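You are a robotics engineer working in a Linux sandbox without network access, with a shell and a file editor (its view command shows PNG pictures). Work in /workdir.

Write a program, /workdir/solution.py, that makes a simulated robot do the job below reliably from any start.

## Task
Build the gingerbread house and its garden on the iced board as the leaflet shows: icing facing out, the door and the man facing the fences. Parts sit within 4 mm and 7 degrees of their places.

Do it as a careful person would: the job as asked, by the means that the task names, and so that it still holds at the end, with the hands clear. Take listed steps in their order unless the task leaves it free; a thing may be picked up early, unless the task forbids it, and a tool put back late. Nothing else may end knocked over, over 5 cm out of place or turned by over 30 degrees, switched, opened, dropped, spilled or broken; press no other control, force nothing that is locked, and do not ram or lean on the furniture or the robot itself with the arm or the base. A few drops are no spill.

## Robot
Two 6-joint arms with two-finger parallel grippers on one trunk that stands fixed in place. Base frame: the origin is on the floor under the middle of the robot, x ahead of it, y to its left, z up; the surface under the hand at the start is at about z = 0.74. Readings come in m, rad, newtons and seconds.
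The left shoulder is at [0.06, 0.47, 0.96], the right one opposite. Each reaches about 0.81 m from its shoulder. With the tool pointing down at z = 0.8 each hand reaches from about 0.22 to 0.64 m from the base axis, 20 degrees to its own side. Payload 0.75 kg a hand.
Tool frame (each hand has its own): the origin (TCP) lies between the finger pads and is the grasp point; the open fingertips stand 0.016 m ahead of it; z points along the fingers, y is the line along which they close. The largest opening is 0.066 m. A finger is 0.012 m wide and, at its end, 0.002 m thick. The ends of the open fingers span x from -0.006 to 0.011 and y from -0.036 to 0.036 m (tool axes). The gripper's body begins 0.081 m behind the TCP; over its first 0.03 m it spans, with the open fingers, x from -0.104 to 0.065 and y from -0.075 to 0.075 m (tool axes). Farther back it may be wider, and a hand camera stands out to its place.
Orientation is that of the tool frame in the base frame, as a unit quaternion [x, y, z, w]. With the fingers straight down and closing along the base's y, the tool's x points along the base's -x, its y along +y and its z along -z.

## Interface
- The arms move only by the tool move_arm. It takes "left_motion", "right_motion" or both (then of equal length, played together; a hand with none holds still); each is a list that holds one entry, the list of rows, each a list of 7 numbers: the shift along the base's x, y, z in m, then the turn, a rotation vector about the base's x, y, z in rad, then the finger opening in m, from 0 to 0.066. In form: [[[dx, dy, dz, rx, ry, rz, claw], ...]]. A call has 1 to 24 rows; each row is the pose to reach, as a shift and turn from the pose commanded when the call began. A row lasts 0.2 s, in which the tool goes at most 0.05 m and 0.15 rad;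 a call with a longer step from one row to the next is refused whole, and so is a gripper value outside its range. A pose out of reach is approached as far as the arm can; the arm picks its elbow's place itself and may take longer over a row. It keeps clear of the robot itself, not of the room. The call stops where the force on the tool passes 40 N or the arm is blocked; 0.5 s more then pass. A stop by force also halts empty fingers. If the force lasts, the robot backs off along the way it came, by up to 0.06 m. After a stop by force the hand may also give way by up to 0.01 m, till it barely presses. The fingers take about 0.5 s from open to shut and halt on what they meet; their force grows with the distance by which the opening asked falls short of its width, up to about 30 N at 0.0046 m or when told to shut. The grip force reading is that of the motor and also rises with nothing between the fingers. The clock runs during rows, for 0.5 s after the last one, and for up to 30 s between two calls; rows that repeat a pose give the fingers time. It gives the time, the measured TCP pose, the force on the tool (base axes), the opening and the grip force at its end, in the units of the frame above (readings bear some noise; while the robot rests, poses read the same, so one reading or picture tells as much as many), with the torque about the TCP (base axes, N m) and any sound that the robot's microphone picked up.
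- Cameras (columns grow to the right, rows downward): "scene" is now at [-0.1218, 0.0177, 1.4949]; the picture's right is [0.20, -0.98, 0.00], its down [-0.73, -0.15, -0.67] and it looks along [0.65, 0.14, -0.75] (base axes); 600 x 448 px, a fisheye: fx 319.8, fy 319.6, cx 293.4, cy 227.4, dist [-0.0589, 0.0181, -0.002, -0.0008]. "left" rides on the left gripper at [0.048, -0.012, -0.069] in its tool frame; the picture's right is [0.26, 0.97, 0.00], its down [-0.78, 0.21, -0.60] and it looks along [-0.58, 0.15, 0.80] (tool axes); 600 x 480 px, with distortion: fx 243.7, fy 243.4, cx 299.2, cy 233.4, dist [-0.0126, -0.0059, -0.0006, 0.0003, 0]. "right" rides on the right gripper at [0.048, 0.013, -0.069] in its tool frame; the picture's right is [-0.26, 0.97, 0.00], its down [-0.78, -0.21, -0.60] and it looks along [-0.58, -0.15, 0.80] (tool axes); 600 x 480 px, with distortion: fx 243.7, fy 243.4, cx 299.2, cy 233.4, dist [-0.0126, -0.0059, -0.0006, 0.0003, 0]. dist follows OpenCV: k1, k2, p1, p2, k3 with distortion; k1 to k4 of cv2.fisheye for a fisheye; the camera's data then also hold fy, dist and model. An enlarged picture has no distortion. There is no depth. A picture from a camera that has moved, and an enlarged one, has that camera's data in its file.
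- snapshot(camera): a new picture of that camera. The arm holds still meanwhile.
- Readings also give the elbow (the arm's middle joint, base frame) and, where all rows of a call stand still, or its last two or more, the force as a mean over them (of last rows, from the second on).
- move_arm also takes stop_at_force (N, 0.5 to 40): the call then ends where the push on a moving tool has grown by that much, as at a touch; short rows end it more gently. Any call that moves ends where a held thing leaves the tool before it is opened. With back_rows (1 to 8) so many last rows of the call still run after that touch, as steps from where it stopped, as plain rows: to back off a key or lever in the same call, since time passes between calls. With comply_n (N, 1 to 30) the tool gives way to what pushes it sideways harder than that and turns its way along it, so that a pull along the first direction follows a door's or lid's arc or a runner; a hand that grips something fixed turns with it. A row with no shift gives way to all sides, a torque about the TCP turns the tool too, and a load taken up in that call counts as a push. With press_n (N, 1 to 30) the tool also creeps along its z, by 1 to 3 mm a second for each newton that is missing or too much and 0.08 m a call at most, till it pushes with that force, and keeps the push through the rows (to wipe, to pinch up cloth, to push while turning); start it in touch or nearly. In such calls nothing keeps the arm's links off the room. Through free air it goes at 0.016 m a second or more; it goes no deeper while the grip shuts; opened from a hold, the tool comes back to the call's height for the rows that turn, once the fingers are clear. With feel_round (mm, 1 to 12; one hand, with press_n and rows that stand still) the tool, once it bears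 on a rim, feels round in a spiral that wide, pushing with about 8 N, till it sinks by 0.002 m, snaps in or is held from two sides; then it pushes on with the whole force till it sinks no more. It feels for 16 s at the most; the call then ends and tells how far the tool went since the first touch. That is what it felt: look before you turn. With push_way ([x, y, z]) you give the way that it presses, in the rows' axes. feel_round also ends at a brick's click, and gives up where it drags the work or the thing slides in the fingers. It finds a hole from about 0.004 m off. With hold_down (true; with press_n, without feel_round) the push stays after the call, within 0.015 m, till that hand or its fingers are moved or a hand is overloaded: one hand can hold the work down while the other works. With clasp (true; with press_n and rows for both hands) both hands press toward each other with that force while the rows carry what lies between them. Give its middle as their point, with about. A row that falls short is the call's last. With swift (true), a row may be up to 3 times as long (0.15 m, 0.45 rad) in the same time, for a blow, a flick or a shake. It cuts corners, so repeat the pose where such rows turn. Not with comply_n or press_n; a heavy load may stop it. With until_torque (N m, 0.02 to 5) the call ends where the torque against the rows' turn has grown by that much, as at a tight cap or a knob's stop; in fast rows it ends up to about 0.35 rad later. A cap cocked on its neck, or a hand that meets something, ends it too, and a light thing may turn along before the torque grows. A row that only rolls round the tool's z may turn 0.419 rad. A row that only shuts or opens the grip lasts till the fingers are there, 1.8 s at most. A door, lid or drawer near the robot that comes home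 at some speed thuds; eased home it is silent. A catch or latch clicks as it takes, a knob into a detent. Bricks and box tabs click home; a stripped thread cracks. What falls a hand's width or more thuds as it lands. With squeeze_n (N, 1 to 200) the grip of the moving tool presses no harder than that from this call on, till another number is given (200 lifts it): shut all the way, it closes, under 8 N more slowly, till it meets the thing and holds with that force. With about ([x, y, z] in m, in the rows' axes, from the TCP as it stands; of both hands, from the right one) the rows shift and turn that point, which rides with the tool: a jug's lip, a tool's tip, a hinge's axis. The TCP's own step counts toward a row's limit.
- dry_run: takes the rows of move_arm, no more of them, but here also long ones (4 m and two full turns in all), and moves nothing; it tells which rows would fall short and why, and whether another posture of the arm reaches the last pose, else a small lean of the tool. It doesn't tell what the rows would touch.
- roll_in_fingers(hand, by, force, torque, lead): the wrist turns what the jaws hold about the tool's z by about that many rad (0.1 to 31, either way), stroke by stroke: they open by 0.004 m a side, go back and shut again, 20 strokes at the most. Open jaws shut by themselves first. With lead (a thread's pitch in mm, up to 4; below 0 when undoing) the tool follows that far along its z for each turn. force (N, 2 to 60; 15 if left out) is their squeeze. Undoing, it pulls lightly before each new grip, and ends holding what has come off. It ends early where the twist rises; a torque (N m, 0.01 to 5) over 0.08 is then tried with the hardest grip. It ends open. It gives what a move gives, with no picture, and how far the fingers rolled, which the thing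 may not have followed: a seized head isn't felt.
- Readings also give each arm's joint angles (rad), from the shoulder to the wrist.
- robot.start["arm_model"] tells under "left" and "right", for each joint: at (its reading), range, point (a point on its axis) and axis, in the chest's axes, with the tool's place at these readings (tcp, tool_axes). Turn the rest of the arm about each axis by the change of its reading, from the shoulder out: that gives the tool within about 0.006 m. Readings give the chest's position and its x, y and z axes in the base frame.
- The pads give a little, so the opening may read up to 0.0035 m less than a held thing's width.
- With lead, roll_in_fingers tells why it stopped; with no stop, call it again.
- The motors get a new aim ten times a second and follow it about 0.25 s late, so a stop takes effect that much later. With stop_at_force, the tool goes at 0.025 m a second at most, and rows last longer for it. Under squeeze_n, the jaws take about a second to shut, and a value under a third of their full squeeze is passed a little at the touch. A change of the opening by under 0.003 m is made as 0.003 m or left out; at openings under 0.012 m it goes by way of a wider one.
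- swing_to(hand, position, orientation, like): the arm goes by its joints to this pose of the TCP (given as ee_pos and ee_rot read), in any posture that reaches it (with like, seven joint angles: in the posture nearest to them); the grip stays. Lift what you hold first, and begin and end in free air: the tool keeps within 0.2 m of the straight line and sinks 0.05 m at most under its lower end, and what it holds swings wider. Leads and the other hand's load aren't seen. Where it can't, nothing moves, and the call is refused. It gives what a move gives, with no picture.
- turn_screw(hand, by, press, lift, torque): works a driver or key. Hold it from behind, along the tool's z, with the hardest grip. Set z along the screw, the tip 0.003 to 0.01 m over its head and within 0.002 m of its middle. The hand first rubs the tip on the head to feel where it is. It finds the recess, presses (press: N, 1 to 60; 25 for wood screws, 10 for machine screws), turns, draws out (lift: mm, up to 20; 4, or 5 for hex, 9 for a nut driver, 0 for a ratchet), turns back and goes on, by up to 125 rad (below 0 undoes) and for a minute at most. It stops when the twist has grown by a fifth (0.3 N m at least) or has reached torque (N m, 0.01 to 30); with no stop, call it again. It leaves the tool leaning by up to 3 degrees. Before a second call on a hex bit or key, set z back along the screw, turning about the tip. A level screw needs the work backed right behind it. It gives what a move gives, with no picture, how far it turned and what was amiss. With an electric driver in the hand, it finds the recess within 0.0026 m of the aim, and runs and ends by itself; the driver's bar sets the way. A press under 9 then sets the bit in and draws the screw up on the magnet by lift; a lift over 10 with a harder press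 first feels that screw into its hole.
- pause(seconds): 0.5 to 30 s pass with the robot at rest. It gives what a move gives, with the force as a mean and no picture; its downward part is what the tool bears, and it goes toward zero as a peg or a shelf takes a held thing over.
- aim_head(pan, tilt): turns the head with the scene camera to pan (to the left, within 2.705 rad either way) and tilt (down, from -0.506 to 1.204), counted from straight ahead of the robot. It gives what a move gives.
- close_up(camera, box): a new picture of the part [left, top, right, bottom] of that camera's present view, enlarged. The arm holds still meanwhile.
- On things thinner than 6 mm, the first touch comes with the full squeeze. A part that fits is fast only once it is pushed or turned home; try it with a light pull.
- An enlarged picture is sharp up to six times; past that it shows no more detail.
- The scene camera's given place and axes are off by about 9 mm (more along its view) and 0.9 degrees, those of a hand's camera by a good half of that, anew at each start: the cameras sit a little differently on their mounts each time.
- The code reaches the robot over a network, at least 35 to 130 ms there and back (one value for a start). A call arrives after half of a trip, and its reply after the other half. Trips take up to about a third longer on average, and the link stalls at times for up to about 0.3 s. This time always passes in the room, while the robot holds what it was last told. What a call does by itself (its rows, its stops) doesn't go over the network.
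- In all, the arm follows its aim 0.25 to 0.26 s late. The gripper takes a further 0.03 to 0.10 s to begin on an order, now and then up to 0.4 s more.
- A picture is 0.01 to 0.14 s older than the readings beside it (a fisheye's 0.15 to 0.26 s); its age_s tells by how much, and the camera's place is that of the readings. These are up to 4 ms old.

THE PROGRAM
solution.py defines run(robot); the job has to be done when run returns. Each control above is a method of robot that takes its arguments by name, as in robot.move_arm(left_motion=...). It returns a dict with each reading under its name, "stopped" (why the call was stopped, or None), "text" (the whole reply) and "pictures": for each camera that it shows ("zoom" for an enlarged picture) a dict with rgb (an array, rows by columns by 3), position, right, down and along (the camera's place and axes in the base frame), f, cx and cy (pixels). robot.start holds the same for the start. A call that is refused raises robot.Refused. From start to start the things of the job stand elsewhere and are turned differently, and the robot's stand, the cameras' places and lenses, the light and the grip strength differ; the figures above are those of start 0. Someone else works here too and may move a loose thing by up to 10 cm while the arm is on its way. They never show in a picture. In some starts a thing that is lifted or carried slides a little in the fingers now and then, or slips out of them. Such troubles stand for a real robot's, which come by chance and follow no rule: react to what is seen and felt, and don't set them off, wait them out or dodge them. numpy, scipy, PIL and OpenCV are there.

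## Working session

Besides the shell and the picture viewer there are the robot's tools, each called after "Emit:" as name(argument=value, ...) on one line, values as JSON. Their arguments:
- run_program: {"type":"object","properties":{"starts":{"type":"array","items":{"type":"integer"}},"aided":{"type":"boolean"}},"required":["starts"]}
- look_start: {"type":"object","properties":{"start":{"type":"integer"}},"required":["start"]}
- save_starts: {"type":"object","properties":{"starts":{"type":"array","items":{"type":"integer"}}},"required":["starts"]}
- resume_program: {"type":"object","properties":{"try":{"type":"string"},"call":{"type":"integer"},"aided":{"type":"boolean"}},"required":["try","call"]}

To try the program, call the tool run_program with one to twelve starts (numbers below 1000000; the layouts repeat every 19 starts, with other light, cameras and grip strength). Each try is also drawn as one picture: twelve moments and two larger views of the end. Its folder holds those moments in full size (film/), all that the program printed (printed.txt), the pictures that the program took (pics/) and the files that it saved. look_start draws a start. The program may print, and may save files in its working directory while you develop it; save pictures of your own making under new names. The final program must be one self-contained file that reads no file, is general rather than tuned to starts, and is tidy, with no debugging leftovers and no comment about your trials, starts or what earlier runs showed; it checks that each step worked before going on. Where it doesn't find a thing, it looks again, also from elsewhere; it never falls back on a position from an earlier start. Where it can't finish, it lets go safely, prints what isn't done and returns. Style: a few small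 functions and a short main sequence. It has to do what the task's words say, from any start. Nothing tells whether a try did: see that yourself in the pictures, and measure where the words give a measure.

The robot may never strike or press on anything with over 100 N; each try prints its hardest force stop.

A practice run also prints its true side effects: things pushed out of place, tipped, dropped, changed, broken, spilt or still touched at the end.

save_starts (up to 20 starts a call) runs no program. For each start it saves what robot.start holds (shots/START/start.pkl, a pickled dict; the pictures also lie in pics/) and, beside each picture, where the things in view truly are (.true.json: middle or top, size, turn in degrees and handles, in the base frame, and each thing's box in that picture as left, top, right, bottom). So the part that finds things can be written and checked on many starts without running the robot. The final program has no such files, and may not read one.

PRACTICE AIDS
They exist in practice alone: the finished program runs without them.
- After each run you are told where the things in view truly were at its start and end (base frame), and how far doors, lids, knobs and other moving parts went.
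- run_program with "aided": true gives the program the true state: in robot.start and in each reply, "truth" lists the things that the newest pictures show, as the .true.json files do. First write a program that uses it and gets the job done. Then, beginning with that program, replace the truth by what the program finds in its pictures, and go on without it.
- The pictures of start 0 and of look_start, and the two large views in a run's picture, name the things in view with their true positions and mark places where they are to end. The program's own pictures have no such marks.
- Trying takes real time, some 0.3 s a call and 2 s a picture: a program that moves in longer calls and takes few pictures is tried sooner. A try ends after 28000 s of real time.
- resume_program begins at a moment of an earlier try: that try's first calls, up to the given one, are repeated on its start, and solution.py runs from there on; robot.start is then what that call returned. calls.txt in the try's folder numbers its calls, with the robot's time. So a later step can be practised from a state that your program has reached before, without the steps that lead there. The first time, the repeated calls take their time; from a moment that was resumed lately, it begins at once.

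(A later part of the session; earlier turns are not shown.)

```bash
cd /workdir; ls; wc -l src/*.py; cat src/a_geo.py src/b_shapes.py
```

```text
dev
lay.py
lay.txt
mont.py
old
pics
runs
shots
solution.py
src
start0
  230 src/a_geo.py
  272 src/b_shapes.py
  273 src/c_eye.py
  227 src/d_arm.py
  179 src/e_world.py
  193 src/f_plan.py
  282 src/g_skills.py
 1656 total
"""Builds the gingerbread house and its garden.

Models of the parts are matched to the pictures. A Kalman filter turns the matches into the poses of the parts
and the errors of the arms and cameras. For each part a planner then picks grips, with a hand-over or a stop on
the way where one arm can't do it all, and each step is checked before the next is planned.
"""
import functools
import itertools
from collections import namedtuple

import cv2
import numpy as np
from scipy.sparse.csgraph import dijkstra
from scipy.spatial import ConvexHull
from scipy.spatial.distance import cdist
from scipy.spatial.transform import Rotation

MM, DEG = 0.001, np.pi / 180
X, Y, Z = np.eye(3)
HERE = np.eye(4)
TABLE = 0.74


class Trouble(Exception):
    """A step didn't go as planned."""


# ---------------------------------------------------------------- poses (4 x 4) and twists (shift, turn)

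def norm(v):
    return np.linalg.norm(v, axis=-1)


def unit(v):
    return np.asarray(v, float) / np.maximum(norm(v), 1e-12)[..., None]


def rot(v):
    return cv2.Rodrigues(np.asarray(v, float))[0]


def rotvec(R):
    return Rotation.from_matrix(R).as_rotvec()


def pose(p=(0, 0, 0), R=np.eye(3)):
    T = np.eye(4)
    T[:3, :3], T[:3, 3] = R, p
    return T


def at(x=0, y=0, z=0, yaw=0):
    """A pose given in mm and degrees."""
    return pose(np.array([x, y, z]) * MM, rot(Z * yaw * DEG))


def turn(axis, angles):
    """The poses that are turned by these angles about the axis 0, 1 or 2."""
    T = np.tile(HERE, (*np.shape(angles), 1, 1))
    i, j = (axis + 1) % 3, (axis + 2) % 3
    T[..., i, i] = T[..., j, j] = np.cos(angles)
    T[..., j, i], T[..., i, j] = np.sin(angles), -np.sin(angles)
    return T


def inv(T):
    return np.linalg.inv(T)


def apply(T, points):
    """Points carried by a pose, or by each of a row of poses."""
    return np.asarray(points) @ T[..., :3, :3].swapaxes(-1, -2) + (T[:3, 3] if T.ndim == 2 else T[:, None, :3, 3])


def axes(z, y):
    """The axes with this z, and with y as near to this y as can be."""
    z = unit(z)
    y = unit(np.asarray(y) - z * np.dot(y, z))
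    return np.column_stack([np.cross(y, z), y, z])


def nudge(twist):
    return pose(twist[:3], rot(twist[3:]))


def twist_of(T):
    return np.r_[T[:3, 3], rotvec(T[:3, :3])]


def adjoint(T):
    """Carries a twist from the frame T into the frame that T is given in."""
    R = T[:3, :3]
    return np.block([[R, np.cross(T[:3, 3], R.T).T], [np.zeros((3, 3)), R]])


def spread(mm, degrees, T=HERE):
    """The covariance of a twist that has these standard deviations in the frame T."""
    root = adjoint(T) * np.r_[np.broadcast_to(mm, 3) * MM, np.broadcast_to(degrees, 3) * DEG]
    return root @ root.T


def step_between(A, B):
    """The shift and the turn, in the base's axes, that lead from one pose to another."""
    return np.r_[B[:3, 3] - A[:3, 3], rotvec(B[:3, :3] @ A[:3, :3].T)]


def blend(A, B, share):
    step = share * step_between(A, B)
    return pose(A[:3, 3] + step[:3], rot(step[3:]) @ A[:3, :3])


# ---------------------------------------------------------------- solids made of coloured convex pieces

class Solid:
    def __init__(self, pieces):
        """pieces: pairs of corner points in mm and a colour."""
        self.hulls, edges, corners = [], [], []
        for points, _ in pieces:
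            hull = ConvexHull(np.asarray(points, float) * MM)
            base = sum(map(len, corners))
            corners.append(hull.points)
            self.hulls.append(hull.equations[np.unique(hull.equations.round(6), axis=0, return_index=True)[1]])
            for i, k in itertools.product(range(len(hull.simplices)), range(3)):
                j = hull.neighbors[i, k]
                if i < j and hull.equations[i, :3] @ hull.equations[j, :3] < 0.9999:
                    edges.append((np.delete(hull.simplices[i], k) + base, hull.equations[[i, j]]))
        self.corners, self.planes = np.vstack(corners), np.vstack(self.hulls)
        self.counts = np.array([len(planes) for planes in self.hulls])
        self.colours = np.array([colour for _, colour in pieces], float)
        self.ends, self.faces = (np.array(v) for v in zip(*edges))
        self.low, self.high = (np.array([f(c, 0) for c in corners]) for f in (np.min, np.max))
        self.centre = (self.low.min(0) + self.high.max(0)) / 2
        self.radius = norm(self.corners - self.centre).max()

    def points(self):
        """Points strewn along the edges."""
        gap = max(4 * MM, self.radius / 14)
        points = np.vstack([np.linspace(a, b, int(norm(b - a) / gap) + 2) for a, b in self.corners[self.ends]])
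        points = points[np.argsort(-norm(points - self.centre))]
        return points[np.unique((points / (0.7 * gap)).round(), axis=0, return_index=True)[1]]

    def cast(self, eye, rays):
        """For rays from the eye: how far along them the solid is hit, and the normal and colour there."""
        depth, normal, colour = np.full(len(rays), np.inf), np.zeros(rays.shape), np.zeros(rays.shape)
        near = np.flatnonzero(norm(np.cross(rays, self.centre - eye)) < self.radius * norm(rays))
        enter, leave = 0, np.inf
        for k in range(3):
            a, b = (np.outer(1 / (rays[near, k] + 1e-12), v[:, k] - eye[k]) for v in (self.low, self.high))
            enter, leave = np.maximum(enter, np.minimum(a, b)), np.minimum(leave, np.maximum(a, b))
        ray, piece = np.nonzero(enter <= leave)
        if not len(ray):
            return depth, normal, colour
        ray, counts = near[ray], self.counts[piece]
        first = np.cumsum(counts) - counts
        index = np.repeat(np.cumsum(self.counts)[piece] - counts - first, counts) + np.arange(counts.sum())
        planes = self.planes[index]
        slope = np.einsum('ij,ij->i', planes[:, :3], np.repeat(rays[ray], counts, 0)) + 1e-12
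        t = -(planes[:, :3] @ eye + planes[:, 3]) / slope
        enter = np.maximum.reduceat(np.where(slope < 0, t, -np.inf), first)
        leave = np.minimum.reduceat(np.where(slope > 0, t, np.inf), first)
        face = np.maximum.reduceat(np.where(t == np.repeat(enter, counts), index, 0), first)
        hits = np.flatnonzero((enter < leave) & (enter > 0))
        hits = hits[np.argsort(-enter[hits])]
        depth[ray[hits]], normal[ray[hits]] = enter[hits], self.planes[face[hits], :3]
        colour[ray[hits]] = self.colours[piece[hits]]
        return depth, normal, colour

    def lines(self, eye):
        """The edges that can show from the eye: outlines of the pieces, and creases that face it."""
        facing = self.faces[:, :, :3] @ eye + self.faces[:, :, 3] > 0
        crease = np.einsum('ij,ij->i', self.faces[:, 0, :3], self.faces[:, 1, :3]) < 0.85
        return self.ends[(facing[:, 0] != facing[:, 1]) | (facing[:, 0] & crease)]

    def distance(self, points, within):
        """A lower bound of each point's distance from the solid, worked out up to `within`."""
        def inside(p, low, high):
            return np.flatnonzero(functools.reduce(np.logical_and, (
                np.abs(p[:, k] - (low[k] + high[k]) / 2) < (high[k] - low[k]) / 2 + within for k in range(3))))

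        result = np.full(len(points), float(within))
        near = inside(points, self.low.min(0), self.high.max(0))
        points = points[near]
        for planes, low, high in zip(self.hulls, self.low, self.high) if len(near) else ():
            close = inside(points, low, high)
            if len(close):
                boxed = norm(points[close] - points[close].clip(low, high))
                sided = (planes[:, :3] @ points[close].T + planes[:, 3:]).max(0)
                result[near[close]] = np.minimum(result[near[close]], np.where(boxed > 0, np.maximum(boxed, sided), sided))
        return result


def clearance(solid, poses, others, within, room=None):
    """How near a solid comes to the others (solid, pose) at each of its poses, or the lesser `room` known."""
    room = np.full(len(poses), float(within)) if room is None else room.copy()
    for other, T in others:
        local = inv(T) @ poses
        reach = solid.radius + within
        near = np.flatnonzero((other.distance(apply(local, [solid.centre])[:, 0], reach) < reach) & (room > 0))
        for batch in np.array_split(near, len(near) // 100 + 1) if len(near) else ():
            for a, b, between in (solid, other, local[batch]), (other, solid, inv(local[batch])):
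                gaps = b.distance(apply(between, a.points).reshape(-1, 3), within)
                room[batch] = np.minimum(room[batch], gaps.reshape(len(batch), -1).min(1))
    return room


def box(x0, x1, y0, y1, z0, z1):
    return np.array(list(itertools.product((x0, x1), (y0, y1), (z0, z1))), float)


def slab(outline, y0=-4, y1=4):
    """A convex outline (x, z), drawn out along y."""
    return np.array([(x, y, z) for x, z in outline for y in (y0, y1)], float)


def arc(x, y, r, start=0, end=360, n=16):
    return [(x + r * np.cos(a), y + r * np.sin(a)) for a in np.linspace(start, end, n + 1) * DEG]


def lathe(x, y, profile, n=20):
    """A convex profile (radius, z), turned about the upright through x, y."""
    return np.array([(*p, z) for r, z in profile for p in arc(x, y, r, n=n)[1:]])


def both_sides(outline):
    return [(side * x, z) for x, z in outline for side in (1, -1)]


def mirrored(points):
    return [np.asarray(points, float) * (side, 1, 1) for side in (1, -1)]


# ---------------------------------------------------------------- the kit (mm; x to the right, y to the back, z up)

WALL, CLOTH, PLATE, ICING = (170, 165, 155), (88, 113, 136), (200, 203, 205), (236, 228, 214)
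BISCUIT, WOOD, WAFER, COCOA = (178, 104, 55), (205, 165, 108), (200, 170, 100), (80, 45, 25)
RED, YELLOW, GREEN, BLUE = (180, 36, 42), (215, 168, 30), (45, 130, 48), (45, 95, 180)
PINK, PAPER, DARK, BLACK = (238, 175, 190), (205, 203, 197), (45, 32, 30), (42, 42, 42)
SPINS = turn(2, np.arange(0, 360, 15) * DEG)
LYING = turn(0, np.array([-90, 90]) * DEG)

# Where a part can be gripped: the point between the pads, the line along which they close, the width there,
# how far the fingertips reach past the point, and how much worse this grip is than the best.
Pinch = namedtuple('Pinch', 'point axis width depth cost')


class Kind:
    """body: its pieces; icing: pieces that only show; turns: the turns that leave it the same;
    rests: how it can lie; steady: it always stands level on the table."""

    def __init__(self, name, body, icing=(), pinches=(), turns=HERE[None], rests=LYING, steady=False):
        self.name, self.pinches, self.turns, self.steady = name, pinches, turns, steady
        self.core, self.look = Solid(body), Solid([*body, *icing])
        self.round = len(turns) >= len(SPINS)
        self.rests = [pose([*-apply(T, self.core.centre)[:2], -apply(T, self.core.corners)[:, 2].min()]) @ T
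                      for T in (HERE[None] if steady else rests)]


def socket(x, y, half_x, base, colour, floor, half_y=4, wall=5.5, height=12.4):
    """A slot: four walls that are chamfered inside at the top, and its floor."""
    profile = (0.5, 0), (0.5, height - 2.4), (3, height), (0.5 + wall, height), (0.5 + wall, 0)
    corners = (1, 1), (1, -1), (-1, -1), (-1, 1), (1, 1)
    walls = [[(x + i * (half_x + out), y + j * (half_y + out), base + z) for out, z in profile for i, j in pair]
             for pair in itertools.pairwise(corners)]
    bottom = box(x - half_x - 0.5, x + half_x + 0.5, y - half_y - 0.5, y + half_y + 0.5, base - 1, base + 0.5)
    return [(points, colour) for points in walls] + [(bottom, floor)]


def sweet(x, y, z, r, colour):
    return lathe(x, y, [(0.8 * r, z), (r, z + 0.2 * r), (0.75 * r, z + 0.42 * r), (0.3 * r, z + 0.56 * r)], 12), colour


def stud(x, z, r, colour):
    """A sweet on a part's front."""
    return sweet(x, z, 4.1, r, colour)[0][:, [0, 2, 1]] * (1, -1, 1), colour


def piping(path, r=1.3, colour=ICING):
    """A line of icing on a part's front."""
    section = (1, 0), (1, 0.5), (0.45, 1.1), (-0.45, 1.1), (-1, 0.5), (-1, 0)
    lines = [(a, b, unit(b - a)[::-1] * (r, -r)) for a, b in itertools.pairwise(np.array(path, float))]
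    return [([(p[0] + s * n[0], -4 - h * r, p[1] + s * n[1]) for p in (a, b) for s, h in section], colour)
            for a, b, n in lines]


def by_faces(middle, points):
    """Pinches across a flat part's faces; they are the better, the nearer they lie over its middle."""
    return [Pinch((side * x, 0, z), Y, 8, 7, 0.02 * x + 0.01 * abs(z - middle))
            for x, z in points for side in ((1, -1) if x else (1,))]


def by_edges(x, z, axis, width, cost):
    return [Pinch((x, 0, z), axis, width, depth, cost + extra) for depth, extra in ((7, 0), (2, 1))]


def iced_board():
    def bevelled(x, y0, y1, z0, z1, bevel):
        return np.vstack([box(-x, x, y0, y1, z0, z1 - bevel), box(bevel - x, x - bevel, y0 + bevel, y1 - bevel, z0, z1)])

    body = [(bevelled(149.8, -111.8, 111.8, 0, 11.8, 1.5), PLATE), (bevelled(46.5, -6.5, 76.5, 11.8, 26.6, 2.5), ICING)]
    body += socket(0, 35, 55, 12, ICING, DARK, 50, 7, 14.5) + socket(0, -58, 14, 12, ICING, DARK)
    for side in 1, -1:
        body += socket(side * 115, 60, 9, 12, ICING, DARK) + socket(side * 50, -94, 28, 12, ICING, DARK)
        body += [(lathe(side * 112, -40, [(13.6, 11.8), (7.9, 30.7)]), GREEN)]
    icing = [(box(-150.1, 150.1, -108, 108, 0, 9.6), RED), (box(-146, 146, -112.1, 112.1, 0, 9.6), RED)]
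    icing += [sweet(x, y, 11.8, 4.1, colour) for x, y, colour in
              ((-6, -78, RED), (5, -86, GREEN), (-5, -95, YELLOW), (5, -104, BLUE), (4, -40, PINK))]
    return Kind('iced board', body, icing, steady=True)


def stand(name, half_x, half_y, slots, more=()):
    sockets = [piece for kind, x, y in slots for piece in socket(x, y, half_width(kind), 10, WOOD, (110, 80, 50))]
    return Kind(name, [(box(-half_x, half_x, -half_y, half_y, 0, 10), WOOD), *sockets, *more], steady=True)


def half_width(kind):
    """Half the width of a flat part's foot."""
    return kind.core.corners[kind.core.corners[:, 2] < MM, 0].max() / MM


def gable(name, icing):
    down, out = unit([1, -1]), unit([1, 1])
    foot = np.array([0, APEX]) + PEG * down
    peg = slab([foot + s * w * down + h * out for w, h in ((6.4, -1), (6.4, 8), (4.8, 11.7)) for s in (1, -1)])
    body = [slab([*both_sides([(55, 0), (55, APEX - 55)]), (0, APEX)]), *mirrored(peg)]
    border = piping([(-50.3, 18.2), (-50.3, 64.4), (0, 113.7), (50.3, 64.4), (50.3, 18.2)])
    pinches = by_faces(75, [(0, 104), (0, 78), (26, 78), (42, 54), (42, 28), (0, 12), (30, 12)])
    return Kind(name, [(points, BISCUIT) for points in body], border + icing, pinches)


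def door_gable():
    icing = [(slab([(15.2, 17.6), *arc(0, 48.5, 15.2, 0, 180, 8), (-15.2, 17.6)], -4.6, -3.9), RED)]
    icing += piping([(16.2, 18.2), *arc(0, 48.5, 16.2, 0, 180, 8), (-16.2, 18.2)]) + piping(arc(0, 86.8, 8, n=10), 1.8, GREEN)
    icing += [stud(x, 29 + 14.1 * k, 3.9, colour) for x in (33, -33) for k, colour in enumerate((YELLOW, GREEN, PINK))]
    return gable('door gable', icing)


def window_gable():
    icing = piping(arc(0, 58.6, 18)) + piping([(-18, 58.6), (18, 58.6)], 1.1) + piping([(0, 40.6), (0, 76.6)], 1.1)
    return gable('window gable', icing + [stud(0, 58.6, 3.6, YELLOW)] + [stud(x, 27, 3.9, BLUE) for x in (-30, -10, 10, 30)])


def side_wall():
    icing = [(box(x - 11, x + 11, -4.3, -3.9, 23, 47), YELLOW) for x in (-19, 19)]
    for x, k in itertools.product((-19, 19), (-1, 0, 1)):
        icing += piping([(x - 11, 35 + 12 * k), (x + 11, 35 + 12 * k)], 1) + piping([(x + 11 * k, 23), (x + 11 * k, 47)], 1)
    pinches = by_faces(45, [(0, 50), (0, 34), (10, 56), (21, 56), (31, 55), (31, 28), (0, 12)]) + by_edges(0, 31.5, Z, 63, 5)
    return Kind('side wall', [(box(-41, 41, -4, 4, 0, 63), BISCUIT)], icing, pinches)


def tree():
    tiers = [(23.9, 18), (11.2, 40.3)], [(18.6, 40.3), (7.5, 60.7)], [(12.7, 60.7), (0.8, 85)]
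    body = [(slab(both_sides(outline)), BISCUIT) for outline in ([(9, 0), (9, 18)], *tiers)]
    icing = [(slab(both_sides([(max(x - 1.1, 0.1), min(z, 83)) for x, z in tier]), -4.3, -3.9), GREEN) for tier in tiers]
    icing += [stud(x, z, 2.3, colour) for x, z, colour in ((-1, 65, RED), (5, 46, PINK), (-7, 29, YELLOW), (11, 24, RED))]
    return Kind('tree', body, icing, by_faces(48, [(0, 64), (0, 47), (0, 28), (10, 25), (0, 10)]) + by_edges(0, 9, X, 18, 3))


def man():
    outlines = (both_sides([(14, 0), (14, 8.5), (11, 35)]), arc(0, 58.3, 10.7)[1:],
                both_sides([(21.8, 35), (23, 44.7), (11, 46.8), (4, 48.8)]))
    icing = [stud(0, 24.8 + 8.1 * k, 2.5, colour) for k, colour in enumerate((RED, GREEN, RED))]
    icing += [stud(x, 60.6, 1.6, ICING) for x in (-4, 4)] + piping(arc(0, 57.3, 5.5, 205, 335, 3), 1)
    pinches = by_faces(45, [(0, 58), (0, 41), (14, 40), (0, 16)])
    pinches += by_edges(0, 58.3, X, 21, 0.8) + by_edges(0, 41, X, 46, 1.2) + by_edges(0, 24, X, 24, 2)
    return Kind('man', [(slab(outline), BISCUIT) for outline in outlines], icing, pinches)


def fence():
    body = [box(-28, 28, -4, 4, 0, 30.2), *(slab([(x - 7, 30.2), (x + 7, 30.2), (x, 42)]) for x in (-21, -7, 7, 21))]
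    icing = [(box(-26.4, 26.4, -4.2, 4.2, z - 1.9, z + 1.9), COCOA) for z in (19.4, 28.7)]
    pinches = by_faces(25, [(0, 25), (7, 27), (19, 26), (0, 10)]) + by_edges(0, 21, X, 56, 2)
    return Kind('fence', [(points, WAFER) for points in body], icing, pinches, SPINS[::12])


def roof():
    plate = mirrored(box(7.8, 47.5, -66, 66, 0, 8)) + [box(-7.8, 7.8, *y, 0, 8) for y in ((-66, -51), (-41, 41), (51, 66))]
    body = [(points, BISCUIT) for points in plate] + [(lathe(0, 0, [(10.9, 8), (10.9, 25.5), (9, 27.5)]), PINK)]
    icing = [sweet(s * 31, s * (2.5 - k) * 20.6, 8, 3.5, (YELLOW, GREEN, RED)[k % 3]) for s in (1, -1) for k in range(6)]
    pinches = [Pinch((0, 0, 20), T[:3, 0], 22, 7, 0) for T in SPINS[:12]]
    pinches += [Pinch((x, y, 4), Z, 8, 6, 4) for x, y in ((36, 0), (24, 57), (-24, 57))]
    rests = [HERE, *(turn(1, np.array([150, 210]) * DEG)), *(turn(0, np.array([160]) * DEG))]
    return Kind('roof', body, icing, pinches, SPINS[::12], rests)


def lollipop(name, colour):
    head = lathe(0, 0, [(r, 63.4 + z) for r, z in arc(0, 0, 11.4, -80, 80, 8)], 16)
    body = [(head, colour), (lathe(0, 0, [(12.3, 61.2), (12.3, 65.6)], 16), colour),
            (lathe(0, 0, [(1.1, 0), (2.2, 1.8), (2.2, 63)], 12), ICING)]
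    pinches = [Pinch((0, 0, 63.4), X, 24, 6, 0), Pinch((0, 0, 38), X, 4.4, 4, 2.5), Pinch((0, 0, 22), X, 4.4, 4, 3)]
    pinches += [Pinch((0, 0, 63.4), unit([1, 0, slant]), 23, 6, 1.5) for slant in (0.7, -0.7)]
    return Kind(name, body, (), pinches, SPINS, turn(0, np.array([81, 91, 102, 118, 139]) * DEG))


def candy_stick():
    pinches = [Pinch((0, 0, z), X, 13, 3.5, 0.03 * z) for z in (0, 22, 45)]
    body = [(lathe(0, 0, [(6.5, -63), (6.5, 63)]), (215, 208, 200))]
    return Kind('candy stick', body, (), pinches, np.vstack([SPINS, SPINS @ turn(0, np.pi)]), LYING[:1])


def candy_rest():
    blocks = [p for y in (-45, 45) for p in mirrored(slab([(0, 0), (16, 0), (16, 13), (6.6, 13), (0, 10)], y - 4, y + 4))]
    return Kind('candy rest', [(points, WOOD) for points in (box(-16, 16, -51.4, 51.4, 0, 4), *blocks)], steady=True)


def leaflet():
    sheet = apply(turn(0, -LEAN * DEG), box(-210, 210, 0, 2, 0, 303))
    return Kind('leaflet', [(sheet, PAPER)], steady=True)


APEX, PEG, LEAN = 120.8, 48, 29
DOOR, WINDOW, SIDE, TREE, MAN, FENCE = door_gable(), window_gable(), side_wall(), tree(), man(), fence()
ROOF, CANDY, RED_LOLLY, YELLOW_LOLLY = roof(), candy_stick(), lollipop('red lollipop', RED), lollipop('yellow lollipop', YELLOW)
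WALL_SLOTS = (SIDE, 0, -105), (SIDE, 0, -35), (DOOR, 0, 35), (WINDOW, 0, 105)
TRIM_SLOTS = (FENCE, -42, -85), (FENCE, 42, -85), (MAN, 0, 0), (TREE, -42, 85), (TREE, 42, 85)
HOLDERS = [(lathe(x, 0, [(8.9, 10), (8.9, 26.4)]), WOOD) for x in (-64, 64)]
BOARD, LEAFLET = iced_board(), leaflet()

# The things that hold parts at first, with their parts.
STANDS = {
    stand('wall stand', 66, 125, WALL_SLOTS): [(kind, at(x, y, 10.5)) for kind, x, y in WALL_SLOTS],
    stand('trimmings stand', 88, 110, TRIM_SLOTS, HOLDERS): [(kind, at(x, y, 10.5)) for kind, x, y in TRIM_SLOTS],
    candy_rest(): [(CANDY, at(z=18.5) @ LYING[0])],
}
LOOSE = ROOF, ROOF, RED_LOLLY, YELLOW_LOLLY

# A part's place on the board, and the way into it: the shifts (mm) through which it comes, from the one at which
# it is let go back to the first. lean is how it is held there, and cost what that costs.
Place = namedtuple('Place', 'kind local way lean cost', defaults=(HERE, 0))


def straight(way, depth):
    return np.outer([0.5, depth + 3, depth + 28], way)


def slot(kind, x, y, yaw=0):
    return Place(kind, at(x, y, 12.5, yaw), straight(Z, 14))


def between_gables(side):
    return Place(SIDE, at(side * 51, 35, 12.5, side * 90), straight(Z, 15) + np.outer([0, 0, side * 22], X))


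def on_pegs(side):
    local = at(0, 35, 12.5 + APEX) @ turn(1, side * 45 * DEG) @ at(side * PEG)
    return Place(ROOF, local, straight(local[:3, 2], 12))


def in_gumdrop(kind, side):
    return Place(kind, at(side * 112, -40, 13), straight(Z, 18))


def leanings(place):
    """The ways to fill a place. A side wall that the hand can't reach upright is set into its groove leaning
    outward; the opened fingers then push it upright, and it slides home."""
    yield place
    for angle in (6, 11, 16) if place.kind is SIDE else ():
        rise, out = 0.62 * angle, -56 * np.sin(angle * DEG) * place.local[:3, 1]
        way = place.way + out - np.outer([0, rise, rise], Z)
        yield place._replace(way=way, lean=at(z=56 + rise) @ turn(0, angle * DEG) @ at(z=-56), cost=1 + angle / 6)


STEPS = [
    [slot(WINDOW, 0, 81, 180), slot(DOOR, 0, -11)],
    [between_gables(-1), between_gables(1)],
    [on_pegs(1), on_pegs(-1)],
    [Place(CANDY, at(0, 35, 12.5 + APEX + 8.6) @ LYING[0], straight(Z, 5))],
    [slot(TREE, -115, 60), slot(TREE, 115, 60), in_gumdrop(RED_LOLLY, -1), in_gumdrop(YELLOW_LOLLY, 1)],
    [slot(MAN, 0, -58), slot(FENCE, -50, -94), slot(FENCE, 50, -94)],
]
YARD = Place(ROOF, at(0, -81, 24.4, 90), straight(Z, 5))  # a roof can lie on the empty front sockets


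# ---------------------------------------------------------------- the robot's shape (mm)

TIP = 16.4


def finger_middle(z):
    """The tool's x of the fingers' middle line at the tool's z."""
    return 3.2 + 0.083 * (z - TIP)


@functools.cache
def fingers(gap):
    stations = ((TIP, 5, 5, -0.1, 1.4), (-33.5, 19.5, 18.7, 5.1, 24), (-48, 23, 23, 6.2, 27), (-60, 23, 23, 7.9, 27))
    rings = [[(finger_middle(z) + s * w, gap / 2 + y, z) for w, y in ((w0, y0), (w1, y1)) for s in (1, -1)]
             for z, w0, w1, y0, y1 in stations]
    return Solid([(np.vstack(part) * (1, side, 1), BLACK) for part in (rings[:2], rings[1:]) for side in (1, -1)])


def palm(side):
    pieces = (box(-22, 22, -76, 76, -104, -75), box(-20, 20, -45, 45, -76, -60), box(-40, 24, -45, 45, -140, -104),
              box(-118, -40, -24, 24, -142, -93), box(-38, 38, -42, 42, -215, -140))
    camera = box(20, 66, -12 * side - 10, -12 * side + 10, -104, -72)
    return Solid([(points, BLACK) for points in pieces]), Solid([(camera, BLACK)])


FOREARM = Solid([(box(-38, 38, -44, 44, -30, 310), BLACK)])
UPPER_ARM = Solid([(np.vstack([box(-40, 40, -50, 50, 0, 300), box(40, 95, -50, 50, 260, 335)]), BLACK)])
TRUNK = Solid([(points, BLACK) for points in (box(-200, 180, -620, 620, 700, 835), box(-200, 195, -620, 620, 700, 800),
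                                              *(lathe(60, y, [(100, 835), (65, 1000)], 8) for y in (-470, 470)))])
```

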